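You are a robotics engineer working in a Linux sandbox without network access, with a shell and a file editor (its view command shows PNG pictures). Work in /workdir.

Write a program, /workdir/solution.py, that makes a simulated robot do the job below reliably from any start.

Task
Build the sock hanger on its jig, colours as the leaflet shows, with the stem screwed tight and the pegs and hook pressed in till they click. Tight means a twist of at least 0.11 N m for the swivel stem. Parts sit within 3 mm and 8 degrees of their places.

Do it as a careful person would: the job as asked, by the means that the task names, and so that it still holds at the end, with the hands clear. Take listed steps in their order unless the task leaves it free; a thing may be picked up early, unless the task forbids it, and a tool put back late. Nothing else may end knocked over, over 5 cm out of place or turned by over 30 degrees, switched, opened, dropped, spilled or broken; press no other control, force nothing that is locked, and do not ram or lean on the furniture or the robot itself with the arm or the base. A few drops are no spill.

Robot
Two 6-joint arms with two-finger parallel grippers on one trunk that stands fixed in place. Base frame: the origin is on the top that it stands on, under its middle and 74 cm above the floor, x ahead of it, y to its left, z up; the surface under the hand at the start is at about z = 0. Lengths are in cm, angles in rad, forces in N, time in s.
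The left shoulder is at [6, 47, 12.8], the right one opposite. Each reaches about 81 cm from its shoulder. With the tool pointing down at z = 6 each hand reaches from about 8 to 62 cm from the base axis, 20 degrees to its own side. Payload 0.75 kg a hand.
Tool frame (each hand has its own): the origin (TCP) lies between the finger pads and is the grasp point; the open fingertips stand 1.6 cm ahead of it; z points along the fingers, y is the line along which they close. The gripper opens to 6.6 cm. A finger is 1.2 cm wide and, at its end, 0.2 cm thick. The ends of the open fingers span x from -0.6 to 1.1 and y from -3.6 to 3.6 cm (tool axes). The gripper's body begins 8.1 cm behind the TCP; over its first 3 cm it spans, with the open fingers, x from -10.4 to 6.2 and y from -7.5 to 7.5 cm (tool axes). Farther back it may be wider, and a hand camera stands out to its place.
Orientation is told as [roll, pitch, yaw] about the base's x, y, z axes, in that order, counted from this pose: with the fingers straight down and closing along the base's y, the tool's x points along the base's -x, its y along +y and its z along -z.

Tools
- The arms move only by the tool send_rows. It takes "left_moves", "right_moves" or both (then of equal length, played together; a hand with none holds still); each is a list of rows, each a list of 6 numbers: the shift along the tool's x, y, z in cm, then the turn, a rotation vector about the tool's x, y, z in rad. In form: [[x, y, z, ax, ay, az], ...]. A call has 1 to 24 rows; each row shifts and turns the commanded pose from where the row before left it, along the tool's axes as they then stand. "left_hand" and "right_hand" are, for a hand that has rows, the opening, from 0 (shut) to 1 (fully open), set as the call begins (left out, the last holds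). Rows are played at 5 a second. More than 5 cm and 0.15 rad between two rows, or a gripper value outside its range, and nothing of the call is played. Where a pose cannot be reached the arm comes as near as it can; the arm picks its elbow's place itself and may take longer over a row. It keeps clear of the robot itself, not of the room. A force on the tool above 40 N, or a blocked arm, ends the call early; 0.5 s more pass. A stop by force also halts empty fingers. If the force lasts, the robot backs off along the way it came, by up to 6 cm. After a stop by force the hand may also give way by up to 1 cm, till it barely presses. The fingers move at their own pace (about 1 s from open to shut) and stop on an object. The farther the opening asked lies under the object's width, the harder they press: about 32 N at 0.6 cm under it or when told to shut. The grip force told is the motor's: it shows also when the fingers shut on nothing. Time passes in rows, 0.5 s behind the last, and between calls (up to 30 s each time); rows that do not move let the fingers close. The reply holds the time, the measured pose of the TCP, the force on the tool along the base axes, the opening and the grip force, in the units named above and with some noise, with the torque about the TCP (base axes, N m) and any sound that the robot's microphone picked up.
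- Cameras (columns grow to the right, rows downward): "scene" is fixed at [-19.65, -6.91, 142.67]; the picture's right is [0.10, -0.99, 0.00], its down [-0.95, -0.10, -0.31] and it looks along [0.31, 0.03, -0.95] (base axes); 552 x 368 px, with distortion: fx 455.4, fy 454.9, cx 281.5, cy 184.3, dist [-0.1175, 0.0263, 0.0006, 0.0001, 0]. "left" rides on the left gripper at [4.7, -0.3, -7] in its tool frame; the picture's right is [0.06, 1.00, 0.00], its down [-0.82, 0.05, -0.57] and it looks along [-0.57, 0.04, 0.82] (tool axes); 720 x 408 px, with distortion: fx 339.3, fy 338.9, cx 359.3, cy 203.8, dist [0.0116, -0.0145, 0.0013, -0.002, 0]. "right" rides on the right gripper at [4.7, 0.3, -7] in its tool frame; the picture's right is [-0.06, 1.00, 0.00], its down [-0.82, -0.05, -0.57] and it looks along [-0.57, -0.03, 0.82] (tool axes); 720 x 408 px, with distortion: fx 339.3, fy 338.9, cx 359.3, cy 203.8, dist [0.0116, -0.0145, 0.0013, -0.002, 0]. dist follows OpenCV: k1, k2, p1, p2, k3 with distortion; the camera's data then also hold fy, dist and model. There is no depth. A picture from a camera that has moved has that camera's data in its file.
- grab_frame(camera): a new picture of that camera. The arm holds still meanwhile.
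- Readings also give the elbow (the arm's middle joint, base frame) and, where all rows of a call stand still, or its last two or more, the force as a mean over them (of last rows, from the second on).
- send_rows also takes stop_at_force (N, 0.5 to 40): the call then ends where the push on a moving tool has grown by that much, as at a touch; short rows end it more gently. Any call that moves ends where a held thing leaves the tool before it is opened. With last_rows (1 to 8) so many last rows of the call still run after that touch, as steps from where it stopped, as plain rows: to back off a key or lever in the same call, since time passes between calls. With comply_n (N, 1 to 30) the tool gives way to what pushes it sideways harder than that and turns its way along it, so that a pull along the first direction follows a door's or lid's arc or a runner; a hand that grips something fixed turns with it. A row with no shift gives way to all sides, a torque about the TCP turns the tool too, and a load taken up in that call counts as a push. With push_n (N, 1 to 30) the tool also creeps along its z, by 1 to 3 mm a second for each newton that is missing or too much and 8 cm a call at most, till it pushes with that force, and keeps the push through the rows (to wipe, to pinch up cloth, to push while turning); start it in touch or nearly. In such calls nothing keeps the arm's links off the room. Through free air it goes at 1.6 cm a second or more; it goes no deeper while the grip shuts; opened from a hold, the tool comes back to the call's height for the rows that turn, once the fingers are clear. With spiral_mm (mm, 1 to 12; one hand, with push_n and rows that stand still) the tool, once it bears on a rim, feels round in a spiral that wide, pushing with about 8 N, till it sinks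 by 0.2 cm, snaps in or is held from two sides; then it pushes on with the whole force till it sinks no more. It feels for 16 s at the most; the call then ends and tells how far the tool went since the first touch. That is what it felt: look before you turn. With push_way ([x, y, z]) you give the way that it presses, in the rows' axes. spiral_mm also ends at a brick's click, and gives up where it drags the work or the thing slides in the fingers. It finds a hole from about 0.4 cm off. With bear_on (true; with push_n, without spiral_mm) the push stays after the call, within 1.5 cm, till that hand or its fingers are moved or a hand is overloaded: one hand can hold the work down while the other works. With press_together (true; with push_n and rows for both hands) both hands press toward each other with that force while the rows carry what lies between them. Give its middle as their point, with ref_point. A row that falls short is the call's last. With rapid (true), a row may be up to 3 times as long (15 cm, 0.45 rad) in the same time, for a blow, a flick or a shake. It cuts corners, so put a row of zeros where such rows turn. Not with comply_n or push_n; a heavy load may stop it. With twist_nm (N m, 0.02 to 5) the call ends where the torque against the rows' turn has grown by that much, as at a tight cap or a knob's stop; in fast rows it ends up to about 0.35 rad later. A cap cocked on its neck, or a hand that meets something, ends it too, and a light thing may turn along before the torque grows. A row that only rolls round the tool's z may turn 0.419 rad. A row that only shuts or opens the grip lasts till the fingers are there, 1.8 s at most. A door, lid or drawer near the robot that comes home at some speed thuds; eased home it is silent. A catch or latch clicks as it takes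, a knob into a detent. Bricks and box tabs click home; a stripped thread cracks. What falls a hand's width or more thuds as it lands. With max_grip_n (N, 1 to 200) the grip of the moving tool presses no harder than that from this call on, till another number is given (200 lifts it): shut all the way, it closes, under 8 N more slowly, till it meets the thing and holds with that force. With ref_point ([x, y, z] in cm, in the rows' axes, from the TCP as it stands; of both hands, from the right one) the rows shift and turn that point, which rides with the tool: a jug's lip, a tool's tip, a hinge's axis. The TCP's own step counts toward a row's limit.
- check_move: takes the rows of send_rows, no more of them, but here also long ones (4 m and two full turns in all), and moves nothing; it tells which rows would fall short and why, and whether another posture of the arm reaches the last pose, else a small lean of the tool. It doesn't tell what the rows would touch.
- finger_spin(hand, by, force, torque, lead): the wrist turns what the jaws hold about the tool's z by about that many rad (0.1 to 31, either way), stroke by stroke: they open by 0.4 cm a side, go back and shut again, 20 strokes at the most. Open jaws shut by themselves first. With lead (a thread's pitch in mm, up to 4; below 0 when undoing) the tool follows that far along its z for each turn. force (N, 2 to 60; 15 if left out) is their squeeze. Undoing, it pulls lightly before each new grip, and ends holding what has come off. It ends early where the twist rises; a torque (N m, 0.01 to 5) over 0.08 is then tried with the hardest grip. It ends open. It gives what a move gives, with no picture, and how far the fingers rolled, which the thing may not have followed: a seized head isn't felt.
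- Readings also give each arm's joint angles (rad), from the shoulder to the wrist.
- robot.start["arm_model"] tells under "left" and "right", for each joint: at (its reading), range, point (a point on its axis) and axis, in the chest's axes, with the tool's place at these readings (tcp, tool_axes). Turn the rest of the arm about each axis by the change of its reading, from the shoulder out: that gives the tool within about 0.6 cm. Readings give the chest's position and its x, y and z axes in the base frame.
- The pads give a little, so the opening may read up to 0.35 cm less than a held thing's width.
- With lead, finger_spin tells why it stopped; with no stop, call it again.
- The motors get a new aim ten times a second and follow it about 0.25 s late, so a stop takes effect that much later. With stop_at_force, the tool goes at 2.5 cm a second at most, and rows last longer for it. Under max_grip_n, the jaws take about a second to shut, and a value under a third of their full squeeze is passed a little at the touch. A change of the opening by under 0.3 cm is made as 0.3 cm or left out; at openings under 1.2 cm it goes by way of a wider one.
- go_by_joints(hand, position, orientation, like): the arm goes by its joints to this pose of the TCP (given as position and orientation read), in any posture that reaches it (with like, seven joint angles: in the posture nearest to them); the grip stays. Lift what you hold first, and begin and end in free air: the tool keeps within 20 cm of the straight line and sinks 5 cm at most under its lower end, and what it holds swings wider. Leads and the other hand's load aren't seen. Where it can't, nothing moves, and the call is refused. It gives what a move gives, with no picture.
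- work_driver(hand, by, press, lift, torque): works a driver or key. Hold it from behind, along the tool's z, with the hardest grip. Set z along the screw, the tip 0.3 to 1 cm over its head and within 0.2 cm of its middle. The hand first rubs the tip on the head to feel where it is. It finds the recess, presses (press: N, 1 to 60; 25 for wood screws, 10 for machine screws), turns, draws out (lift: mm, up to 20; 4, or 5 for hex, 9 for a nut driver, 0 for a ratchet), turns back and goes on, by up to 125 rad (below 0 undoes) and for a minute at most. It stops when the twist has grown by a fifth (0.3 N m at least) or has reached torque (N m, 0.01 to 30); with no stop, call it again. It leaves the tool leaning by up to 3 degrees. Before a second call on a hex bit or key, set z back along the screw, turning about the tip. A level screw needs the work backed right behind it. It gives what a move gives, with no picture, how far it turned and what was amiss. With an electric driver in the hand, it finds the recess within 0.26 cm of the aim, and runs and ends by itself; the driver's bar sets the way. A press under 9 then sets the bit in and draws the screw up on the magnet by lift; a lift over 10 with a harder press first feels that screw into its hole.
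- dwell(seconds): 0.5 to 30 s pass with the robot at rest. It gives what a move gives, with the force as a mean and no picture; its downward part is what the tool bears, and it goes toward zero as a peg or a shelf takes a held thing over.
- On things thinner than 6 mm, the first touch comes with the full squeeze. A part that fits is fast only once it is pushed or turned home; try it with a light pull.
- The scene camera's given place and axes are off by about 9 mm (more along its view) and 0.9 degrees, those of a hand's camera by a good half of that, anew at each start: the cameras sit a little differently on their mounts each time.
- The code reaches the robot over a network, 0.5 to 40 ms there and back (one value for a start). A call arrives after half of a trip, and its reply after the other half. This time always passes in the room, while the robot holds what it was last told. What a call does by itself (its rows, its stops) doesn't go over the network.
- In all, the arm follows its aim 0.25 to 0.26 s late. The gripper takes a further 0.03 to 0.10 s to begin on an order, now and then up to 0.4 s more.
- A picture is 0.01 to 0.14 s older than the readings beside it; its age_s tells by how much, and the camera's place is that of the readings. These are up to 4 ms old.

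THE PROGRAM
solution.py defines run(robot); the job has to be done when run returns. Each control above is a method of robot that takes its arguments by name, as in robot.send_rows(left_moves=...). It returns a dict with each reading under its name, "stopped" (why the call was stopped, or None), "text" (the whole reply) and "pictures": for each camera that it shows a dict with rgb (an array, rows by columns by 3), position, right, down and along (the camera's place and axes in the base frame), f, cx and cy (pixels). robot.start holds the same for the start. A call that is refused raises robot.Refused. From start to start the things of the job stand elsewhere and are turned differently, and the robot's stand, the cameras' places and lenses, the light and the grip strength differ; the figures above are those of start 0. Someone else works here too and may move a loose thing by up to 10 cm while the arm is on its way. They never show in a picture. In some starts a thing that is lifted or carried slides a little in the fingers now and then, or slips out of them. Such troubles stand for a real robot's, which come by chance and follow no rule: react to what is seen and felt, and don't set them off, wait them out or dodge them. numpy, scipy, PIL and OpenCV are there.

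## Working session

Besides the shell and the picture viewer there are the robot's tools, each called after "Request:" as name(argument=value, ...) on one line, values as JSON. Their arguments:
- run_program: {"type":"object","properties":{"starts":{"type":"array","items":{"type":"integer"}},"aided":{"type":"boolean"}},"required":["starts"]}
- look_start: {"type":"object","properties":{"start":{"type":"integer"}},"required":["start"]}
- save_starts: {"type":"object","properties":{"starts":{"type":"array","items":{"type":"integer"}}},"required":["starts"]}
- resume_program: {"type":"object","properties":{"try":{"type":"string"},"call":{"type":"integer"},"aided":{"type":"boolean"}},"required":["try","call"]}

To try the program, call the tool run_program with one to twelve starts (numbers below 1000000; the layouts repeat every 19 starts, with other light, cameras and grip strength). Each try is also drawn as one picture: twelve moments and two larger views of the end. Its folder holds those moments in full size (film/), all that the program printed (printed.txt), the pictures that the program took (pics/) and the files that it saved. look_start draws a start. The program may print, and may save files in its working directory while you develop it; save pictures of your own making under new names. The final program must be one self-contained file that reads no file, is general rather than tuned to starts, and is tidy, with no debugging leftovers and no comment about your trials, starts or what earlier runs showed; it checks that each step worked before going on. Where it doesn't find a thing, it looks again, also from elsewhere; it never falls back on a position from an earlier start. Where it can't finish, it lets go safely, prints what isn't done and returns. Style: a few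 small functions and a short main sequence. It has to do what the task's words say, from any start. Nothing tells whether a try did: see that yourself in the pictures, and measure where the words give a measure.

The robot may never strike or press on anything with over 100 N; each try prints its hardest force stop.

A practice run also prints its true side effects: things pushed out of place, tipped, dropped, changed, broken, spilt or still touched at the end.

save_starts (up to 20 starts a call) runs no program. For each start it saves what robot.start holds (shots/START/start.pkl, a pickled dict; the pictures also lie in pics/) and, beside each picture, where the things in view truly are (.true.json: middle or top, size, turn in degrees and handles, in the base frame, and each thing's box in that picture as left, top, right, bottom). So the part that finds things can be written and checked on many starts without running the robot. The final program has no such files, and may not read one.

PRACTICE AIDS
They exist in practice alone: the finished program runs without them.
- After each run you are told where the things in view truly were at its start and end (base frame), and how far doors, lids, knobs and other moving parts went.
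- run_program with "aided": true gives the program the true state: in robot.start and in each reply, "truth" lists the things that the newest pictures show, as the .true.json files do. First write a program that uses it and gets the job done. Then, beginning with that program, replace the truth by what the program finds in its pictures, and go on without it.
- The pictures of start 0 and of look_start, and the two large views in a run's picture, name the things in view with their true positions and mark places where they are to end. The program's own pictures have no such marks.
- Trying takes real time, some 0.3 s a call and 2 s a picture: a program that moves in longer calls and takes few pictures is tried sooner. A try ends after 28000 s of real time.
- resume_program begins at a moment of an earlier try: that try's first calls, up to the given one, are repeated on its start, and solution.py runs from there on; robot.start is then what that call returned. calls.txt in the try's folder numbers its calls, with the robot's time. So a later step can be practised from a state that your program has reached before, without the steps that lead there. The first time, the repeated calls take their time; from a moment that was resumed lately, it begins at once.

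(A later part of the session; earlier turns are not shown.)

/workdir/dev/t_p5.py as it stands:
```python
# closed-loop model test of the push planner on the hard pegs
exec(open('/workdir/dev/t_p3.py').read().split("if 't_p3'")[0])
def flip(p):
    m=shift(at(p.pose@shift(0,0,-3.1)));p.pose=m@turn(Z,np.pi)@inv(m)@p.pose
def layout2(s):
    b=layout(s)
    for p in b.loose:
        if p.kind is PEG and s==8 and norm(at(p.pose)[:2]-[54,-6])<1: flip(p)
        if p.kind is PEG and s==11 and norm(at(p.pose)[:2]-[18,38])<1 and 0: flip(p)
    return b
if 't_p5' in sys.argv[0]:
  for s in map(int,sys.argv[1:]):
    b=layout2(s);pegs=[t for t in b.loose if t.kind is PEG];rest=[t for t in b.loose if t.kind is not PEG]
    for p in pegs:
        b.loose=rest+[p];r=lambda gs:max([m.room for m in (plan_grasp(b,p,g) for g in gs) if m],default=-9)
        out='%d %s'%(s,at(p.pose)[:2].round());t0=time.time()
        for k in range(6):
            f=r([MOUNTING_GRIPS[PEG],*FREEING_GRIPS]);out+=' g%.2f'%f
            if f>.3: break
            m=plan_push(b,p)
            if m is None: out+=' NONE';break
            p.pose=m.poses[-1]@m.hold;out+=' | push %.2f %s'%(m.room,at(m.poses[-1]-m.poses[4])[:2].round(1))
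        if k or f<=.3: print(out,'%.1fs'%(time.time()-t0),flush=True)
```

```bash
cd /workdir && cat src/e_handling.py
```

```text
# ---------------------------------------------------------------- taking parts up and laying them down

Move = namedtuple("Move", "score room arm q poses width part hold")
Grip = namedtuple("Grip", "alongs opening tilts")  # alongs: how far below the part's origin; tilts in degrees
Stroke = namedtuple("Stroke", "place trailing angle")  # places along a peg; the way, counted from that between them
APPROACH = shift(0, 0, -np.array([10, 6.5, 4, 2, 0]))
AMPLE, ENOUGH = .8, .3  # room round the hand
BENT = 1.05  # an arm whose elbow is straighter than this is hard to steer
MOUNTING_GRIPS = {PEG: Grip([0], 3.3, (50, 57, 64, 70)), STEM: Grip([0], 4.4, (26, 36, 50, 65)),
                  HOOK: Grip([0], 4.2, (26, 36, 50, 65))}
ANY_TILT = (-112, -97, -82, -67, -52, 52, 67, 82, 97, 112)
FREEING_GRIPS = [Grip([0], 3.2, ANY_TILT), Grip((2.4, 3.6, 4.8), 2.2, ANY_TILT)]
STROKES = [*(Stroke(0, 6.9, angle) for angle in (0, -.4, .4, -.9, .9, -1.5, 1.5, -2, 2)),
           Stroke(5.3, 0, -1.5), Stroke(5.3, 0, 1.5), Stroke(6.4, 0, 0)]
LONGEST_PUSH = 4.5  # after which the peg is looked at again
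SHOVE = 2.8  # how far a stand may be moved out of the way


def best(moves):
    return max(filter(None, moves), key=lambda move: move.score, default=None)


def choose(bench, arms, paths, width, solids, costs=0, part=None, holds=None, loaded=False):
    """Of some paths for a hand, the one with the most room less its cost; None if no arm can follow any."""
    shape, moves, steps = hand(width), [], paths.shape[1] - loaded
    lowest = (paths[:, -1, Z, :3] @ shape[:, :3].T - shape[:, 3]).min(1) + paths[:, -1, Z, 3]
    feet = [foot.solids(.2)[0] for foot in bench.fixed if foot.kind is FOOT]
    for arm in arms:
        q, around = arm.joints(paths), [*solids, *bench.other(arm).solids(PARK)]
        able = np.flatnonzero((np.abs(np.diff(q, axis=1)) < .5).all((1, 2)) & (lowest > .13))
        price = costs + .04 * norm(q[:, 0] - arm.q, axis=1) + 1.2 * np.maximum(BENT - q[..., 2].min(1), 0)
        price += .4 * sum(norm(q[:, 0] - move.q, axis=1) < .4 for move in bench.failed if move.arm is arm)
        rooms, checked = np.full(len(q), AMPLE), np.zeros(len(q), int)
        while len(able):  # only the paths that may still win are checked further, from their ends back
            top = able[np.argsort((price - rooms)[able])[:60]]
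            if checked[top[0]] == steps:
                k = top[0]
                hold = None if holds is None else holds[k]
                moves.append(Move(rooms[k] - price[k], rooms[k], arm, q[k, 0], paths[k], width, part, hold))
                break
            top = top[checked[top] < steps]
            checked[top] += 1
            angles = q[top, -checked[top]]
            as_read = carry_balls(arm.links(angles + arm.sag)[2], shape)  # where the robot believes its hand to be
            rooms[top] = np.min([rooms[top], clearance(arm.balls(angles, width, loaded), around, AMPLE),
                                 clearance(as_read, feet, AMPLE)], 0)
    return best(moves)


def plan_grasp(bench, part, grip, but=()):
    spins = np.arange(0, 6.2, np.pi / (2 if part.kind is HOOK else 18))
    along, spin, tilt, depth = grid(grip.alongs, spins, np.radians(grip.tilts), (.9, 1.2))
    holds = shift(.2, 0, depth) @ turn(Y, np.pi + tilt) @ turn(Z, spin) @ shift(0, 0, along)
    tools = part.pose @ inv(holds)
    good = tools[:, Z, Z] < -.7 + .3 * (part.pose[Z, Z] > .9)
    costs = .5 * (depth - .9) + .8 * np.abs(tools[:, Z, Y]) + .3 * tools[:, Z, Z] + .1 * np.abs(tilt)
    solids = bench.solids([part, *but]) + part.solids(-.8)
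    return choose(bench, bench.arms, tools[good, None] @ APPROACH, grip.opening, solids, costs[good], part, holds[good])


def pushed(peg, stroke, distances):
    """The frames of a stroke so far along its way, and the peg's poses there as its other end trails."""
    spot, lever = at(peg.pose @ shift(0, 0, -stroke.place)), stroke.trailing - stroke.place
    heading = np.arctan2(-lever * peg.pose[Y, Z], -lever * peg.pose[X, Z]) + stroke.angle
    frames = shift(*spot[:2], .45) @ turn(Z, heading) @ shift(distances, 0, 0)
    swing = stroke.angle - 2 * np.arctan(np.tan(stroke.angle / 2) * np.exp(distances / abs(lever)))
    return frames, frames @ turn(Z, swing) @ inv(frames[0]) @ peg.pose


def useful_strokes(bench, peg):
    """The strokes that take a peg past all but other pegs, with what each gains; the most useful first."""
    pegs, found = [thing for thing in bench.loose if thing.kind is PEG], []
    for stroke, length in product(STROKES, (2.5, LONGEST_PUSH, 9, 13)):
        poses = pushed(peg, stroke, np.linspace(0, length, 9))[1]
        balls = carry_balls(shift(.4 * UP) @ poses, PEG.balls)
        rooms = clearance(balls, bench.solids(pegs), 4)
        if rooms.min() > min(rooms[0], 0) - .25 and (length <= LONGEST_PUSH or abs(stroke.angle) < 1):
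            grasp = plan_grasp(bench, Thing(PEG, None, poses[-1]), FREEING_GRIPS[1], [peg])
            gain = max(grasp.room if grasp else -1, -1) - AMPLE + .1 * rooms[-1] - .02 * length
            gain += .3 * clearance(balls, bench.solids([peg]), 0).min() - .1 * (stroke.place > 6)
            found.append((gain, stroke, min(length, LONGEST_PUSH)))
    return sorted(found, reverse=True)


def plan_stroke(bench, thing, frames, end, overhang, gain=0):
    """A move of the shut fingertips that pushes a thing along the frames, leaning over it by so much at most."""
    behind, facing, lean, roll = grid(np.arange(.6, 3, .5), AROUND, (.05, .25, .45, .6), np.arange(12) * np.pi / 6)
    tools = shift(-behind, 0, 0) @ turn(Z, facing) @ turn(Y, np.pi - lean) @ turn(Z, roll - facing) @ shift(-.2, 0, -TIP)
    gap = clearance(carry_balls(frames[0] @ tools, hand(0)[:2 * len(FINGER)]), thing.solids())
    good = (gap > .2) & (gap < .75) & (-tools[:, X, Z] < overhang)
    along = frames[1:] @ (shift(gap, 0, 0) @ tools)[good, None]
    paths = np.concatenate([frames[0] @ tools[good, None] @ APPROACH, along, along[:, -1:] @ APPROACH[[2, 0]]], 1)
    costs = (.2 * lean + .1 * np.abs(np.cos(roll)) + np.maximum(.4 - gap, 0) - gain)[good]
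    return choose(bench, bench.arms, paths, 0, bench.solids([thing]), costs, thing, inv(along[:, -1]) @ end)


def plan_push(bench, peg):
    """A stroke that slides a peg toward where it can be gripped."""
    moves = []
    for gain, stroke, length in useful_strokes(bench, peg):
        if moves and best(moves).score > gain + AMPLE:
            break
        frames, poses = pushed(peg, stroke, np.linspace(0, length, 4))
        rolls = stroke.place == 0 and abs(stroke.angle) > .5  # the round head would jam under a leaning finger
        move = plan_stroke(bench, peg, frames, poses[-1], .2 if rolls else .5, gain)
        moves += [move] if move and move.room > -ENOUGH else []
    return best(moves)


def plan_shove(bench, peg):
    """A stroke that slides a stand a little away from a peg at its side; each stand is moved once at most."""
    stand = min(bench.all(STAND, "wood"), key=lambda stand: norm(at(stand.pose - peg.pose)))
    place = at(inv(stand.pose) @ peg.pose @ shift(0, 0, -3))
    way = stand.pose @ turn(Z, -np.sign(place[Y]) * np.pi / 2)
    frames = way @ shift(np.linspace(0, SHOVE, 4) - 5.8, 0, -1.1)
    end = frames[-1] @ inv(frames[0]) @ stand.pose
    rim = carry_balls(end, skin([(-7, -11, 11, -5.8, 5.8), (-6.9, -11, 11, -5.8, 5.8)], 2, 0))
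    others = [solid for thing in bench.fixed + bench.all(LEAFLET, "white") for solid in thing.solids()]
    if (end[Y, 3] > 0) in bench.shoved or not 4 < abs(place[Y]) < 12 or clearance(rim, others) < .5:
        return None
    return plan_stroke(bench, stand, frames, end, .1, -.3 * (abs(place[X]) > 11))


def worth(move):
    """A move's room, or less if it is awkward, gains little or has failed before."""
    return min(move.room, move.score + .4)


def plan_pick(bench, parts):
    """What to do first to get one of the parts, and with which move: take it, free a peg, or push something aside."""
    pegs = [part for part in parts if part.kind is PEG]
    beside = [thing for thing in bench.loose if thing.kind is PEG and thing not in parts and
              any(clearance(carry_balls(thing.pose, PEG.balls), part.solids()) < 2.5 for part in parts)]
    options = []
    for action, enough, moves in (
            ("take", ENOUGH, (plan_grasp(bench, part, MOUNTING_GRIPS[part.kind]) for part in parts)),
            ("free", ENOUGH, (plan_grasp(bench, peg, grip) for peg in pegs for grip in FREEING_GRIPS)),
            ("free", ENOUGH, (plan_grasp(bench, peg, grip) for peg in beside for grip in FREEING_GRIPS)),
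            ("push", ENOUGH, (plan_push(bench, peg) for peg in pegs)),
            ("push", 0, (plan_push(bench, peg) for peg in beside)),
            ("push", -np.inf, (plan_shove(bench, peg) for peg in pegs))):
        move = best(moves)
        options += [(action, move)] if move and move.room > -ENOUGH else []
        if any(worth(move) > enough for _, move in options):
            return max(options, key=lambda option: worth(option[1]))
    raise Trouble("the part cannot be reached" if parts else "the part was not found")


def begin(bench, move):
    bench.move = move
    bench.park(bench.other(move.arm))
    bench.go(move.arm, move.q, move.width)


def aim(bench, kind, colour):
    """Brings a hand to the start of the best move, looks from there and plans anew, till the plan stands."""
    for looks in range(7):
        action, move = plan_pick(bench, bench.all(kind, colour))
        stands = looks and norm((move.q - move.arm.q)[:5]) < .25
        begin(bench, move if stands else move._replace(width=max(move.width, 3.3)))
        if stands:
            return action, move
        bench.check(bench.picture(move.arm))
    raise Trouble("the looks at the %s %s do not agree" % (colour, kind.name))


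def close_on(move):
    """Goes in from the start of a move and grips its part."""
    arm = move.arm
    try:
        arm.trace(move.poses[1:3], .3)
        arm.trace(move.poses[3:], .15)
        arm.grip(0)
        if arm.width < .3:
            raise Trouble("the fingers missed the %s" % move.part)
    except Trouble:
        back_out(move)
        raise
    arm.load, arm.hold = move.part, move.hold


def back_out(move):
    move.arm.load = None
    move.arm.grip(move.width)
    move.arm.slide(move.poses[0])


def take(bench, move):
    """Grips the part and draws it clear."""
    close_on(move)
    bench.loose.remove(move.part)
    way_out = plan_lift(bench, move.arm)
    if way_out is None or way_out.room < -.5:
        back_out(move)
        raise Trouble("the %s cannot be lifted" % move.part)
    lift(way_out)


def lift(move):
    move.arm.trace(move.poses[[2, 4]], .45)
    move.arm.slide(move.poses[-1])


def plan_lift(bench, arm):
    """A move that raises what has been gripped, first drawing it sideways if something overhangs it."""
    tool = arm.tool()
    heading, pull, back, twist = grid(np.arange(0, 6.2, np.pi / 8), (0, 1, 2.5, 4, 6), (0, .5, 1), (-.6, -.3, 0, .3, .6))
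    aside = pull[:, None] * np.c_[np.cos(heading), np.sin(heading), 0 * pull]
    rise = UP - back[:, None] * (UP + tool[:3, Z])
    steps = [shift(at(tool) + up * rise + share * aside) @ turn(Z, share * twist) @ shift(-at(tool))
             for up, share in ((0, 0), (1, .3), (2, .7), (3, 1), (4.5, 1), (6, 1), (7.5, 1), (10, 1))]
    costs = .03 * pull + .1 * back + .2 * np.abs(twist)
    paths = np.stack(steps, 1) @ tool
    return choose(bench, [arm], paths, arm.width, bench.solids(), costs, loaded=True)


def lay_down(bench, arm):
    """Lays the held part on a free spot of the table, where it is easy to take again."""
    part, grip = arm.load, MOUNTING_GRIPS[arm.load.kind]
    x, y, yaw = grid(np.arange(12, 56, 3), np.arange(-45, 46, 3), AROUND)
    rests = shift(x, y, .1) @ turn(Z, yaw) @ part.kind.rests[0]
    again = rests @ turn(Z, np.pi) @ inv(shift(.2, 0, .9) @ turn(Y, np.pi + np.radians(grip.tilts[1])))
    good = clearance(carry_balls(rests, part.kind.balls), bench.solids()) > 2.9
    good &= np.isfinite(arm.joints(again[:, None] @ APPROACH)).all((1, 2))
    rests, again = rests[good], again[good]
    costs = .015 * norm(at(rests) - at(arm.tool()), axis=1) - .3 * clearance(carry_balls(again, hand(4)), bench.solids())
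    k, spin, pitch = grid(np.argsort(costs)[:40], np.arange(0, 6.2, np.pi / 12), (0, .15, .4, .8))
    foot = shift(part.kind.balls[part.kind.balls[:, Z].argmin(), :3])
    tools = rests[k.astype(int)] @ foot @ turn(Y, pitch) @ inv(foot) @ turn(Z, spin) @ inv(arm.hold)
    costs = costs[k.astype(int)] + 2 * np.abs(tools[:, Z, Y]) + 4 * pitch + .3 * tools[:, Z, Z]
    paths = shift(0, 0, np.array([10, 5, 1.5, 0])) @ tools[:, None]
    move = choose(bench, [arm], paths, grip.opening, bench.solids(), costs)
    if move is None:
        raise Trouble("no place was found to lay the %s down" % part)
    begin(bench, move._replace(width=None))
    with suppress(Trouble):
        arm.trace(move.poses[2:], .25)
    bench.loose.append(let_go(arm))
    arm.slide(move.poses[0])


def let_go(arm):
    """Opens the fingers. Returns the part, with the pose that it was left in."""
    part, part.pose = arm.load, arm.tool() @ arm.hold
    arm.grip(MOUNTING_GRIPS[part.kind].opening)
    arm.load = None
    return part


def push(bench, move):
    """Makes a stroke, giving it up where the fingertips are held back, and looks at what it did."""
    arm, thing = move.arm, move.part
    try:
        arm.trace(move.poses[1:3], .3)
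        arm.trace(move.poses[3:5], .15)
        sag = arm.sag
        for pose in move.poses[5:8]:
            arm.slide(pose, .4, stop_at_force=20)
            if norm(at(arm.tool() - pose)) > .7:
                arm.sag = sag
                break
    finally:
        arm.slide(arm.tool() @ APPROACH[0])
    if thing.kind is STAND:
        bench.shoved.add(thing.pose[Y, 3] > 0)
        return bench.survey()
    before, thing.pose = carry(thing.pose, PEG.inside), move.poses[7] @ move.hold
    for view in bench.look_down(carry(thing.pose, PEG.inside[[0, -3]])[:, :2]):
        bench.check(view)
    if any(norm(carry(peg.pose, PEG.inside) - before, axis=1).max() < 1 for peg in bench.all(PEG, thing.colour)):
        bench.failed.append(move)


def fetch(bench, kind, colour):
    """Takes up a part with a grip that it can be mounted with. Returns the arm that holds it."""
    for _ in range(10):
        action, move = aim(bench, kind, colour)
        if action == "push":
            push(bench, move)
            continue
        take(bench, move)
        if action == "take":
            return move.arm
        lay_down(bench, move.arm)
    raise Trouble("no %s %s could be got free" % (colour, kind.name))
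```

```bash
cd /workdir && cat src/f_job.py; cat dev/shim.py
```

```text
# ---------------------------------------------------------------- building the hanger

Seat = namedtuple("Seat", "kind colour x y")
HOME = {PEG: 9.1, STEM: 12.5, HOOK: 15.3}  # heights of the parts' origins: when home,
ENTERED = {PEG: 12.7, STEM: 13.1, HOOK: 15.8}  # when set in far enough to be let go,
DIPPED = {PEG: 14.2, STEM: 13.3, HOOK: 16.0}  # when in but not yet caught,
HOVER = {PEG: 16.7, STEM: 15.3, HOOK: 17.9}  # and when clear above their seats
TIGHT = .2  # N m as read: the twist asked for, and the wrist's own friction


def seat_pose(bench, seat, height):
    return bench.ring @ shift(seat.x, seat.y, height)


def read_leaflet(bench):
    """The parts' seats in the leaflet's order, with the colours that its view from above gives the eyes."""
    sheet = bench.all(LEAFLET, "white")[0].pose @ shift(0, -15.1, -6.05) @ turn(Y, -np.pi / 2)
    x, y, scale = grid(*[np.arange(-3, 3, .15)] * 2, (.34, .354, .37))
    places = sheet @ shift(x, y, 0) @ (np.eye(4) * np.c_[scale, scale, 0 * scale, 1 + 0 * scale][:, None])
    for arm in sorted(bench.arms, key=lambda arm: norm(arm.shoulder - at(sheet))):
        bench.park(bench.other(arm))
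        facing = np.arctan2(sheet[Y, Z], sheet[X, Z])
        for view in bench.look(arm, cameras(at(sheet), facing + np.array([-.3, 0, .3]), (.6, .8, 1), (17, 20, 24))):
            match = ring_match(view, places, 1.5)
            eyes = carry(places[match.argmax()], EYES)
            red, yellow = (evidence([view], colour, eyes, 1.5)[0].reshape(3, 4).mean(1) for colour in ("red", "yellow"))
            colours = np.where(red > .3, "red", np.where(yellow > .3, "yellow", "white")).tolist()
            if match.max() > .25 and len(set(colours)) == 3:
                pegs = [Seat(PEG, colours[k // 4], x, y) for k, (x, y, _) in enumerate(EYES)]
                return pegs + [Seat(STEM, "black", 0, 0), Seat(HOOK, "blue", 0, 0)]
    raise Trouble("the leaflet could not be read")


def watch(bench, arm, backdrop, covers=()):
    """Measures with the other hand's camera how the part lies in the fingers, where it can only slide and swing."""
    part, tool, view = arm.load, arm.tool(), bench.picture(backdrop.arm)
    view.keep_new(part.colour, backdrop)
    view.fill_gaps(part.colour)
    near, far = sorted(arm.fingers(), key=lambda points: norm(points.mean(0) - at(view.pose)))
    for points in (near, *covers, *[far] * (part.colour in ("white", "black"))):
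        view.hide(points)
    if part.colour == "white":
        bench.all(LEAFLET, "white")[0].hide_in([view])
    x, z, swing = grid(*[np.arange(-1.2, 1.3, .15)] * 2, np.arange(-1.2, 1.25, .05))
    poses = tool @ shift(at(arm.hold)) @ shift(x, 0, z) @ turn(Y, swing) @ shift(-at(arm.hold)) @ arm.hold
    shade, seen = evidence([view], part.colour, carry(poses, part.kind.body))
    part.pose = poses[np.argmax((shade - .5 * seen).mean(1) - .04 * np.hypot(x, z) - .08 * np.abs(swing))]
    part.refine([view], (.3, 0, .3, 0, .1, 0), tool, (2.5, 1.3))
    shade, seen = evidence([view], part.colour, carry(part.pose, part.kind.body))
    if shade.sum() < .55 * seen.sum() or seen.mean() < .1:
        raise Trouble("the %s is not seen in the fingers" % part)
    arm.hold = inv(tool) @ part.pose


def inspect(bench, seat):
    """Looks at a seat from two sides, and notes whether its part stands in it, and how high."""
    views, part = [], Thing(seat.kind, seat.colour, seat_pose(bench, seat, ENTERED[seat.kind]))
    bench.placed[seat] = part
    for arm in bench.arms:
        bench.park(bench.other(arm))
        views += bench.look_across(arm, part, arm.sign * np.arange(.3, 2.5, .2))
    for view in views:
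        view.maps = {"white": view.colour("shaded white"), "black": view.colour("jet")}
        view.fill_gaps(part.colour)
    bench.all(LEAFLET, "white")[0].hide_in(views)
    height, spin = grid(np.arange(HOME[seat.kind] - .4, ENTERED[seat.kind] + 1.5, .1), np.arange(0, 6.2, np.pi / 12))
    poses = seat_pose(bench, seat, height) @ turn(Z, spin)
    part.pose = poses[part.match(views, poses)[0].argmax()]
    part.refine(views, (.1, .1, .3, .02, .02, .2))
    if part.match(views)[0] < .4:
        del bench.placed[seat]


def upright(bench, seat, pose, height):
    """The pose, turned as little as can be, that stands upright over the seat."""
    righted = from_row(np.r_[0, 0, 0, np.cross(pose[:3, Z], UP)]) @ pose
    return shift(at(seat_pose(bench, seat, height)) - at(righted)) @ righted


def holding(bench, arm, seat, height):
    """The tool's pose that holds its part upright over the seat."""
    return upright(bench, seat, arm.tool() @ arm.hold, height) @ inv(arm.hold)


def come_near(bench, arm, seat):
    """Brings the held part near its seat, and the other hand's camera to the side. Returns that camera's view."""
    heights = np.array([HOVER[seat.kind], ENTERED[seat.kind]])
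    paths = seat_pose(bench, seat, heights) @ turn(Z, np.arange(0, 6.2, np.pi / 18))[:, None] @ inv(arm.hold)
    paths = np.concatenate([shift(0, 0, 3) @ paths[:, :1] @ shift(0, 0, -6), paths], 1)
    move = choose(bench, [arm], paths, 4.4, bench.solids())
    if move is None or move.room < ENOUGH:
        raise Trouble("the %s cannot be brought to its seat as it is held" % arm.load)
    begin(bench, move._replace(width=None))
    tool, askew = move.poses[1], np.tile(np.arange(-1.2, 1.3, .2), 2)
    sides = np.arctan2(tool[Y, Y], tool[X, Y]) + np.repeat([0, np.pi], len(askew) // 2) + askew
    arm.load.pose = tool @ arm.hold
    for view in bench.look_across(bench.other(arm), arm.load, sides, arm.solids(arm.joints(tool)), askew ** 2):
        arm.trace([tool], .3)
        return view
    raise Trouble("the %s cannot be looked at" % arm.load)


def off_seat(bench, part, seat):
    """How far the part's axis strays from its seat's."""
    return norm(carry(inv(seat_pose(bench, seat, 0)) @ part.pose, part.kind.balls[:, :3] * UP)[:, :2], axis=1).max()


def set_in(bench, arm, seat):
    """Sets the held part into its seat. It must be seen to be in before it catches, for then it would lift the ring."""
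    part = arm.load
    eye = at(seat_pose(bench, seat, np.repeat([6.5, RING_TOP], 8)) @ turn(Z, np.tile(AROUND, 2)) @ shift(1.4, 0, 0))
    for _ in range(4):
        backdrop = come_near(bench, arm, seat)
        watch(bench, arm, backdrop)
        if part.pose[Z, Z] < .97:
            continue
        poses = [holding(bench, arm, seat, height) for height in np.linspace(HOVER[seat.kind], DIPPED[seat.kind], 3)]
        with suppress(Trouble):
            arm.trace(poses[:1], .2)
            arm.trace(poses[1:], .15)
        with suppress(Trouble):
            watch(bench, arm, backdrop, [eye] * (seat.kind is PEG))
            if off_seat(bench, part, seat) < .6 and part.pose[Z, 3] < DIPPED[seat.kind] + .6:
                break
        arm.slide(poses[0], .6)
    else:
        raise Trouble("the %s does not go into its seat" % part)
    with suppress(Trouble):
        arm.trace([shift(0, 0, ENTERED[seat.kind] - DIPPED[seat.kind]) @ poses[-1]], .25)
    leave(bench, arm, seat)


def leave(bench, arm, seat):
    """Lets go of the part in its seat, and takes the hand away."""
    bench.placed[seat] = let_go(arm)
    heading, rise, back = grid(AROUND, (1, 3), (2.5, 4))
    away = shift(np.cos(heading) * .3, np.sin(heading) * .3, rise) @ arm.tool() @ shift(0, 0, -back)
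    steps = np.linspace(0, 1, 4)[:, None, None] * to_row(inv(arm.tool()) @ away)
    paths = arm.tool() @ np.stack([from_row(step) for step in steps], 1)
    move = choose(bench, [arm], paths, arm.width, bench.solids(), -.02 * (rise + back))
    if move:
        arm.slide(move.poses[-1])


def press_peg(bench, seat):
    """Presses a peg home with the shut fingertips."""
    peg = bench.placed[seat]
    facing, lean, roll = grid(AROUND, (0, .15, .3, .45), AROUND)
    tools = turn(Z, facing) @ turn(Y, np.pi - lean) @ turn(Z, roll) @ shift(-.2, 0, -TIP)
    corners = carry(tools, grid((-.42, .82), (-.6, .6), [TIP]).T)
    weights = np.exp(-corners[..., 2:] / .05)
    tools = shift(-(weights * corners).sum(1) / weights.sum(1)) @ tools  # with the place that touches at the origin
    heights = np.array([peg.pose[Z, 3] + 3, peg.pose[Z, 3] + .8, HOME[PEG]]) + .7
    move = choose(bench, bench.arms, seat_pose(bench, seat, heights) @ tools[:, None], .8, bench.solids([peg]), 2 * lean)
    if move is None or move.room < ENOUGH:
        raise Trouble("the %s cannot be reached from above" % peg)
    begin(bench, move)
    move.arm.trace(move.poses[1:2], .15)
    try:
        move.arm.press(move.poses[2])
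    finally:
        move.arm.slide(move.poses[0])


def press_hook(bench, seat):
    """Grips the hook where it stands on the stem, and presses it home."""
    hook = bench.placed[seat]
    move = plan_grasp(bench, hook, MOUNTING_GRIPS[HOOK])
    if move is None or move.room < ENOUGH:
        raise Trouble("the hook cannot be reached on the stem")
    arm = move.arm
    begin(bench, move)
    close_on(move)
    try:
        arm.press(holding(bench, arm, seat, HOME[HOOK]))
    finally:
        leave(bench, arm, seat)


def stroke(bench, arm, seat, squeeze):
    """Winds the open hand back, grips the stem and turns it on. Returns whether it is tight."""
    roll = -arm.sign * np.eye(6)[5]
    arm.follow([arm.q - (arm.q @ roll + 2.6) * roll])
    arm.trace([upright(bench, seat, arm.tool() @ turn(Y, np.pi), HOME[STEM] + 1.1) @ turn(Y, np.pi)], .12)
    try:
        arm.grip(0, max_grip_n=squeeze)
        if abs(arm.width - 2.5) > .3:
            raise Trouble("the stem is not between the fingers")
        with suppress(Stopped):
            arm.play([arm.aim + 5 * roll], twist_nm=TIGHT - .05)
        arm.play(arm.aim + np.array([.05, .1, .15, .15])[:, None] * roll)
        return abs(arm.reply[arm.side + "_ft_torque"][Z]) > TIGHT
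    finally:
        arm.grip(4.2, max_grip_n=200)


def tighten_stem(bench, seat):
    """Screws the stem down by strokes of the wrist, with a grip that slips before the thread comes to harm."""
    paths = seat_pose(bench, seat, HOME[STEM] + np.array([5, 3, 1.1])) @ (turn(Z, AROUND) @ turn(Y, np.pi))[:, None]
    move = choose(bench, bench.arms, paths, 4.2, bench.solids([bench.placed[seat]]))
    if move is None:
        raise Trouble("the stem cannot be reached from above")
    begin(bench, move)
    move.arm.trace(move.poses[1:])
    try:
        tight = any(stroke(bench, move.arm, seat, squeeze) for squeeze in (22, 22, 22, 22, 22, 26, 30))
    finally:
        move.arm.slide(shift(0, 0, 4) @ move.arm.tool())
    if not tight:
        raise Trouble("the stem does not come tight")


def make_fast(bench, seat):
    """Screws the stem tight, or presses a peg or the hook in unless it has clicked already."""
    if seat.kind is STEM:
        tighten_stem(bench, seat)
        inspect(bench, seat)
        if seat not in bench.placed or abs(bench.placed[seat].pose[Z, 3] - HOME[STEM]) > .35:
            raise Trouble("the stem is not seen to be home")
        return
    if not any(arm.clicked for arm in bench.arms):
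        (press_peg if seat.kind is PEG else press_hook)(bench, seat)
    if not any(arm.clicked for arm in bench.arms):
        raise Trouble("the %s did not click" % bench.placed[seat])
    bench.placed[seat].pose[Z, 3] = HOME[seat.kind]


def mount(bench, seat):
    """Puts a part into its seat and makes it fast. A second try begins with a fresh look at everything."""
    if bench.begun == seat:
        inspect(bench, seat)
        bench.survey()
    bench.begun = seat
    if seat not in bench.placed:
        for arm in bench.arms:
            arm.clicked = False
        set_in(bench, fetch(bench, seat.kind, seat.colour), seat)
    make_fast(bench, seat)


def prepare(bench):
    """Finds the ring and the things round it. Returns the seats, in the leaflet's order."""
    if bench.ring is None:
        calibrate(bench)
    bench.survey()
    return read_leaflet(bench)


def clear_hands(bench):
    """Lays down what the hands still hold, and parks them."""
    for arm in bench.arms:
        if arm.load:
            arm.grip(0)
            if arm.width > .3:
                lay_down(bench, arm)
        arm.load = None
    for arm in bench.arms:
        try:
            bench.park(arm)
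        except NoWay:
            for way_out in filter(None, [plan_lift(bench, arm)]):
                lift(way_out)
            bench.park(arm)
        arm.settle()


def persist(bench, step, *details, tries=8):
    """Does a step; after trouble, clears the hands and tries again."""
    for attempt in range(tries):
        try:
            if attempt:
                clear_hands(bench)
            return step(bench, *details)
        except (Trouble, bench.robot.Refused) as trouble:
            print("Trouble:", trouble)
            bench.failed += [bench.move] if bench.move else []
    raise Trouble("given up after %d tries" % tries)


def run(robot):
    bench, todo = Bench(robot), None
    try:
        todo = persist(bench, prepare)
        while todo:
            persist(bench, mount, todo[0])
            todo.pop(0)
        print("The hanger is built.")
    except Trouble as trouble:
        left = ", ".join("%s %s" % (seat.colour, seat.kind.name) for seat in todo) if todo else "the whole hanger"
        print("Not done (%s): %s" % (trouble, left))
    with suppress(Trouble):
        persist(bench, clear_hands, tries=2)


# ======== dev shim
import pickle as _pk, time as _tm, traceback as _tb
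np.set_printoptions(linewidth=220, suppress=True, precision=2)
_F = open('log.txt', 'w', buffering=1); _D = dict(views=[], calls=0, depth=0, bench=None, truth=[], events=[], last={})
def _log(*a): print(' ' * _D['depth'] + ' '.join(str(x) for x in a), file=_F)
def _fmt(x):
    if isinstance(x, Move): return 'Move(%s room %.2f score %.2f w%s to %s z%s q%s %s)' % (x.arm.side, x.room, x.score, x.width, at(x.poses[-1]), x.poses[-1][:3, 2], x.q, _fmt(x.part))
    if isinstance(x, Thing): return '%s@%s%s' % (x, at(x.pose), x.pose[:3, 2])
    if isinstance(x, Arm): return x.side
    if isinstance(x, Bench): return ''
    if isinstance(x, Seat): return '%s %s(%.1f,%.1f)' % (x.colour, x.kind.name, x.x, x.y)
    if isinstance(x, Kind): return x.name
    if isinstance(x, View): return 'view%d' % x.n
    if isinstance(x, (tuple, list)): return '[' + ' '.join(_fmt(y) for y in x[:5]) + ']'
    if isinstance(x, np.ndarray) and x.size > 8: return 'arr'
    return str(x)
def _W():
    b = _D['bench']; r = [t for t in _D['ring0']]
    return b.ring @ inv(shift(r[0], r[1], 0)) if r and b.ring is not None else np.eye(4)
def _err(t):
    mid = {'peg': -3.1, 'stem': -.6, 'hook': 3.2, 'stand': -3.1}.get(t.kind.name)
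    T = [x for x in _D['truth'] if x['name'].endswith(t.kind.name)]
    if mid is None or not T: return ''
    c = at(inv(_W()) @ t.pose @ shift(0, 0, mid)); x = min(T, key=lambda x: norm(x['centre'] - c))
    return 'TRUE-EST %s tilt %s/%.0f' % (x['centre'] - c, x['tilt'], np.degrees(np.arccos(t.pose[2, 2].clip(-1, 1)))) if norm(x['centre'] - c) < 8 else 'TRUE?'
def _state():
    b = _D['bench']; f = lambda t: (t.kind.name, t.colour, t.pose)
    return dict(loose=[f(t) for t in b.loose], placed=[(k.x, k.y, *f(t)) for k, t in b.placed.items()], ring=b.ring, unseen=bool(b.unseen),
                arms={a.side: dict(q=a.q, aim=a.aim, sag=a.sag, width=a.width, errors=a.errors, table_tone=a.table_tone, mount=a.mount, hold=a.hold, load=a.load and f(a.load)) for a in b.arms})
def _wrap(owner, name, after=None):
    f = getattr(owner, name) if owner else globals()[name]
    def g(*a, **k):
        _log('>', name, *[_fmt(x) for x in a], 'call', _D['calls'], 'ev', len(_D['events'])); _D['depth'] += 1; t = _tm.process_time()
        _D['events'].append(dict(name=name, call=_D['calls'], view=len(_D['views']), state=_state(), args=[_fmt(x) for x in a]))
        try: r = f(*a, **k)
        except Exception as e:
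            _D['depth'] -= 1; _log('!!', name, repr(e)[:200]); raise
        _D['depth'] -= 1; x = after(r, *a) if after else ''
        if r is not None or x: _log('<', name, '' if r is None else _fmt(r), x or '', 'cpu %.1f' % (_tm.process_time() - t))
        return r
    setattr(owner, name, g) if owner else globals().__setitem__(name, g)
def _list(r, b, *a): return ''.join('\n' + ' ' * 12 + _fmt(t) for t in b.loose)
for _n in 'calibrate read_leaflet mount fetch take lay_down push come_near set_in leave press_peg press_hook tighten_stem stroke clear_hands'.split(): _wrap(None, _n)
_wrap(None, 'plan_pick', lambda r, *a: _err(r[1].part)); _wrap(Bench, 'survey', _list); _wrap(Bench, 'find_things'); _wrap(Bench, 'check', lambda r, b, v: str([len(b.all(PEG, c)) for c in ('red', 'white', 'yellow')]))
_wrap(None, 'watch', lambda r, b, a, *v: '%s hold %s %s %s' % (_fmt(a.load), at(a.hold), a.hold[:3, 2], _err(a.load))); _wrap(Arm, 'press')
_wrap(None, 'inspect', lambda r, b, s: _fmt(b.placed[s]) + ' ' + _err(b.placed[s]) if s in b.placed else 'EMPTY'); _wrap(None, 'plan_lift', lambda r, b, a: str(at(r.poses[-1]) - at(r.poses[0])) if r else 'NONE')
_m = Thing.match
def _match(self, views, poses=None):
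    r = _m(self, views, poses)
    if poses is None and _D['events'][-1]['name'] in ('watch', 'inspect'): _log('match', self, '%.2f seen %.2f' % r)
    return r
Thing.match = _match
_pic = Bench.picture
def _picture(self, arm):
    v = _pic(self, arm); v.n = len(_D['views']); _log('pic', v.n, arm.side, 'call', _D['calls'], at(v.pose))
    _D['views'].append(dict(v.__dict__, rgb=cv2.imencode('.jpg', v.rgb, [1, 97, cv2.IMWRITE_JPEG_SAMPLING_FACTOR, cv2.IMWRITE_JPEG_SAMPLING_FACTOR_444])[1], clear=None, maps={}, arm=arm.side, width=arm.width, truth=_D['truth'], call=_D['calls'])); return v
Bench.picture = _picture
_sl = Arm.slide
def _slide(self, goal, *a, **k):
    try: return _sl(self, goal, *a, **k)
    finally: _log('   miss', at(self.tool()) - at(goal))
Arm.slide = _slide
class _Robot:
    def __init__(s, r): s.r, s.start, s.Refused = r, r.start, r.Refused
    def seen(s, r):
        _D['calls'] += 1
        if r.get('pictures') and 'truth' in r:
            _D['truth'] = r['truth']
            for t in r['truth']:
                if t['name'] == 'hanger ring' and not _D['ring0']: _D['ring0'] = t['centre']
        return r
    def go_by_joints(s, **k):
        r = s.seen(s.r.go_by_joints(**k)); _log(' .', _D['calls'], 'go_by_joints'); return r
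    def grab_frame(s, **k): return s.seen(s.r.grab_frame(**k))
    def send_rows(s, **k):
        r = s.seen(s.r.send_rows(**k)); side = 'left' if 'left_moves' in k else 'right'; a = _D['bench'].arms[side == 'right']; a.read(r)
        _log(' .', _D['calls'], r['time_s'], side[0], len(k[side + '_moves']), at(a.tool()), 'F', r[side + '_wrist_force'], 'Tz', r[side + '_ft_torque'][2], 'w', r[side + '_width'], r[side + '_grasp_force'], 'q', a.q[3:], ('HEARD %s' % r['heard']) if r.get('heard') else '', ('STOP ' + r['stopped']) if r['stopped'] else '')
        odd = [l for l in r['text'].split('\n') if l.strip() and not l.startswith(('time_s', 'left_', 'right_', 'left joints', 'right joints', 'chest', 'heard', 'stops so', 'stopped'))]
        if odd: _log('TEXT', odd)
        return r
_init = Bench.__init__
def _binit(self, robot):
    _D['bench'] = self; _D['ring0'] = []; _init(self, robot)
    if globals().get('_SETUP'): _SETUP(self)
Bench.__init__ = _binit
_run = run
def run(robot):
    t = _tm.time()
    try: _run(_Robot(robot))
    except Exception: _log(_tb.format_exc()); print(_tb.format_exc()[-700:])
    finally:
        _pk.dump(dict(views=_D['views'], events=_D['events'], state=_state(), W=_W()), open('dump.pkl', 'wb'))
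        print('calls', _D['calls'], 'pics', len(_D['views']), 'real %.0f cpu %.0f' % (_tm.time() - t, _tm.process_time()))
```

```bash
cd /workdir && cat dev/lib.py dev/t_p6.py dev/t_s5.py dev/ol.sh dev/lg.sh; ls; ls runs | tail -30
```

```text
import glob,pickle,time,sys,json
src=''.join(open(f).read() for f in sorted(glob.glob('/workdir/src/[a-y]_*.py')))
open('/workdir/tmp/full.py','w').write(src)
exec(compile(src,'/workdir/tmp/full.py','exec'))
np.set_printoptions(linewidth=200,suppress=True,precision=2)
class Rb: pass
def stub(s=0):
    r=Rb();r.start=pickle.load(open(f'/workdir/shots/{s}/start.pkl','rb'));return r
def tile(ims,cols,name='a'):
    ims=list(ims)
    while len(ims)%cols: ims.append(ims[0]*0)
    cv2.imwrite(f'/workdir/tmp/{name}.png',np.vstack([np.hstack(ims[k:k+cols]) for k in range(0,len(ims),cols)]))
def load(run,name='views.pkl',remask=True):
    d=pickle.load(open(sorted(glob.glob(f'/workdir/runs/{run}/{name}'))[-1],'rb'));r=stub(0);arms={}
    for side,a in d['arms'].items():
        arms[side]=Arm(r,side);arms[side].__dict__.update(a)
    V=[]
    for x in d['views']:
        v=View.__new__(View);v.__dict__.update(x);v.arm=A=arms[x['arm']];V.append(v);A.q=v.q
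        if remask:
            v.clear=np.pad(np.ones(np.subtract(v.size[::-1], 6), np.uint8), 3)
            for p in A.fingers(): v.hide(p)
    return V,arms,d
def truth(s):
    T={}
    for f in glob.glob(f'/workdir/shots/{s%19}/pics/*.true.json'):
        for t in json.load(open(f))['things']: T[(t['name'],tuple(t['centre']))]=t
    return list(T.values())
PAL=dict(blue=(255,120,0),red=(0,0,255),yellow=(0,255,255),white=(255,255,255),wood=(30,90,130),black=(160,0,160))
def draw(v,things,scale=1):
    im=v.rgb[...,::-1].copy();im=cv2.resize(im,None,fx=scale,fy=scale,interpolation=cv2.INTER_AREA if scale<1 else cv2.INTER_CUBIC)
    for t in things:
        for p in t.kind.pieces: cv2.polylines(im,[(((hull(v.project(carry(t.pose,p)))+.5)*scale-.5).clip(-3000,3000)*8).astype(np.int32)],True,(255,0,255),1,cv2.LINE_AA,3)
    return im
def scatter(x,y,g=None,title='',size=(300,250)):
    im=np.full((size[1],size[0],3),255,np.uint8);a,b=np.abs(x).max()*1.05+1e-9,np.abs(y).max()*1.05+1e-9
    cv2.line(im,(0,size[1]//2),(size[0],size[1]//2),(200,)*3);cv2.line(im,(size[0]//2,0),(size[0]//2,size[1]),(200,)*3);cv2.rectangle(im,(0,0),(size[0]-1,size[1]-1),(0,0,0))
    C=np.random.default_rng(0).integers(0,220,(500,3))
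    for k,(u,v) in enumerate(zip(x,y)): cv2.circle(im,(int((u/a+1)/2*size[0]),int((1-v/b)/2*size[1])),2,C[0 if g is None else int(g[k])].tolist(),-1)
    cv2.putText(im,'%s x%.3g y%.3g'%(title,a,b),(3,12),0,.42,(0,0,0));return im
KINDS={k.name:k for k in (PEG,STEM,HOOK,STAND,LEAFLET)}
class Dump:
    def __init__(s,run):
        s.d=d=pickle.load(open(glob.glob(f'/workdir/runs/{run}/dump.pkl')[0],'rb'));s.b=s.bench(d['state']);s.W=d['W'];s.ev=d['events']
    def bench(s,st):
        if isinstance(st,int): st=s.ev[st]['state']
        b=Bench(stub(0));T=lambda x:Thing(KINDS[x[0]],x[1],x[2].copy())
        b.ring=st['ring'];b.loose=[T(x) for x in st['loose']];b.unseen=UNSEEN if st['unseen'] else []
        b.placed={Seat(KINDS[x[2]],x[3],x[0],x[1]):T(x[2:]) for x in st['placed']}
        if b.ring is not None: b.fixed.append(Thing(JIG,None,b.ring))
        for a in b.arms:
            a.__dict__.update(st['arms'][a.side]);a.load=a.load and T(a.load)
        return b
    def view(s,n):
        x=s.d['views'][n];v=View.__new__(View);v.__dict__.update(x);v.rgb=cv2.imdecode(x['rgb'],1);v.arm=s.b.arms[x['arm']=='right'];v.maps={};v.n=n;v.uncover();return v
    def true(s,v,name):
        return [carry(s.W,np.array([t['centre']]))[0] for t in v.truth if t['name'].endswith(name)]
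def crop(v,p,im,size=(300,300),scale=1):
    c=v.project(np.array([p]))[0];M=np.array([[scale,0,size[0]/2-scale*c[0]],[0,scale,size[1]/2-scale*c[1]]]);return cv2.warpAffine(im,M,size,flags=cv2.INTER_CUBIC)
# closed-loop model test of plan_pick on random placements: t_p6.py seed count
exec(open('/workdir/dev/t_p5.py').read().split("if 't_p5'")[0])
import os
if os.environ.get('P'): exec(open(os.environ['P']).read())
def sample(rng):
    s=int(rng.integers(12));b=layout2(s);b.loose=[t for t in b.loose if t.kind is not PEG];b.placed=dict(list(b.placed.items())[:rng.integers(12)])
    while True:
        st=b.all(STAND,'wood')[rng.integers(2)];c=carry(st.pose,np.array([[rng.uniform(-18,18),rng.uniform(-14,14),0]]))[0]
        P=shift(c[0],c[1],0)@turn(Z,rng.uniform(0,6.28))@shift(-3.1,0,0)@PEG.rests[0];p=Thing(PEG,'red',P);mid=at(P@shift(0,0,-3.1))
        l=carry(inv(st.pose),mid[None])[0]
        if 10<mid[0]<55 and abs(mid[1])<44 and (abs(l[0])>11 or abs(l[1])>5.8) and np.max(np.abs(carry(inv(st.pose),at(P)[None])[0,:2])-(11,5.8))>.85 and clearance(carry_balls(P,PEG.balls),b.fixed[-1].solids())>.5 and clearance(carry_balls(shift(0,0,.3)@P,PEG.balls),b.solids())>-.1 and min(norm(mid[:2]-[6,47]),norm(mid[:2]-[6,-47]))>14: break
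    b.loose.append(p);return s,b,p
def loop(b,p,rng,n=7):
    out=''
    for k in range(n):
        try: a,m=plan_pick(b,[p])
        except Trouble: return out+' NONE',k,False
        out+=' | %s %.2f/%.2f'%(a,m.room,worth(m))
        if a!='push': return out,k,True
        out+=str(at(m.poses[7]-m.poses[4])[:2].round(1));P=m.poses[7]@m.hold
        if m.part.kind is STAND:
            out+='SHOVE';T=P@inv(m.part.pose);b.shoved.add(P[1,3]>0)
            for t in b.loose:
                if t.kind in (STEM,HOOK,STAND) and (t.pose[1,3]>b.ring[1,3])==(P[1,3]>b.ring[1,3]): t.pose=T@t.pose
            continue
        for _ in range(20):
            Q=shift(*rng.normal(0,.3,2),0)@shift(at(P))@turn(Z,rng.normal(0,.12))@shift(-at(P))@P
            if clearance(carry_balls(shift(0,0,.3)@Q,PEG.balls),b.solids([p]))>-.1: P=Q;break
        p.pose=P
    return out+' LOOP',n,False
if 't_p6' in sys.argv[0]:
  R=[]
  for seed in eval(sys.argv[1]):
    rng=np.random.default_rng(seed);s,b,p=sample(rng);x=at(p.pose)[:2].round();t0=time.time();out,k,ok=loop(b,p,rng);R.append((k,ok))
    if k>2 or not ok or 'SHOVE' in out or ' -0.' in out.replace('[ -','[-') and any(w.startswith('-0.') and '/' in w for w in out.split()): print(seed,s,x,out,'%.0fs'%(time.time()-t0),flush=True)
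  print('pushes',np.bincount([k for k,_ in R]),'failed',sum(not ok for _,ok in R),'of',len(R))
# replay find_things on dumped surveys and compare with the truth: t_s5.py RUN...
exec(open('/workdir/dev/lib.py').read())
import os
if os.environ.get('P'): exec(open(os.environ['P']).read())
MID={'peg':-3.1,'stem':-.6,'hook':3.2,'stand':-3.1}
for run in sys.argv[1:]:
    D_=Dump(run);done=set()
    for e,E_ in enumerate(D_.ev):
        if E_['name']=='survey': first=E_['view']
        if E_['name']!='find_things' or first in done: continue
        done.add(first);b=D_.bench(e);V=[D_.view(n) for n in range(first,E_['view'])];t=time.time();miss=b.find_things(V)
        T={}
        for v in V:
            for x in v.truth: T[x['name'],tuple(np.round(np.array(x['centre'])/1.).tolist())]=(x['name'],carry(D_.W,np.array([x['centre']]))[0])
        out=[]
        for th in b.loose:
            if th.kind is LEAFLET: continue
            c=at(th.pose@shift(0,0,MID[th.kind.name]));d=min([norm(p-c) for n,p in T.values() if n.endswith(th.kind.name)] or [99])
            if d>.6: out.append('%s %s off %.1f'%(th,c,d))
        lack=[(k.name,c) for k,c,n in WANTED if len(b.all(k,c))+sum((p.kind,p.colour)==(k,c) for p in b.placed.values())<n]
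        print(run,e,'missing',lack,out,'stem %.2f'%b.all(STEM,'black')[0].match([D_.view(v.n) for v in V])[0] if b.all(STEM,'black') else '','%.1fs'%(time.time()-t))
#!/bin/sh
# short outline: one line per mount
for r in "$@"; do echo "== $r"; awk '
/^> mount/{printf "\n%s %s c%s:",$3,$4,$(NF-2)}
/^> clear_hands/{printf " [clear]"}
/> (take|push|lay_down|set_in|press_peg|tighten_stem|survey|stroke|inspect|leave) /{n=$2; printf " %s",n; if(n=="take"||n=="push") printf "(%s %s c%s)",substr($3,6,1),$5,$(NF-2)}
/> watch /{printf " w"}
/> press /{printf " P"}
/HEARD/{printf " *%s*",$NF}
/^ *!! /{m=$0; sub(/^ *!! [a-z_]+ /,"",m); if(m!=last) printf " !!{c%s %s}",c,substr(m,9,48); last=m}
$1=="."{c=$2; last=""}' /workdir/runs/$r/log.txt; echo; done
#!/bin/sh
# lg.sh RUN from to : log lines between two call numbers (all detail);  lg.sh RUN : outline
f=$(ls -d /workdir/runs/$1)/log.txt
if [ -z "$2" ]; then grep -vE '^ *(\. [0-9]+ |miss|pic |match |[a-z]+ (peg|stem|hook|stand|leaflet)@)' $f | sed 's/  */ /g' | cut -c1-${W:-170}
else awk -v a=$2 -v b=$3 '$1=="."{c=$2} c>=a&&c<=b' $f | sed 's/  */ /g' | awk '$1=="miss"{printf " %s",$0;next}{printf "\n%s",substr($0,1,'${W:-170}')}'; echo; fi
__pycache__
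dev
pics
runs
shots
solution.py
src
start0
tmp
033_start9
034_start19
034_start20
034_start22
034_start23
034_start26
034_start27
034_start28
034_start30
035_start0
035_start3
036_start0
036_start1
036_start11
036_start3
036_start4
036_start8
037_start0
038_start8
039_start0
040_start31
040_start32
040_start33
040_start34
040_start35
040_start36
040_start37
040_start38
040_start46
040_start49
```

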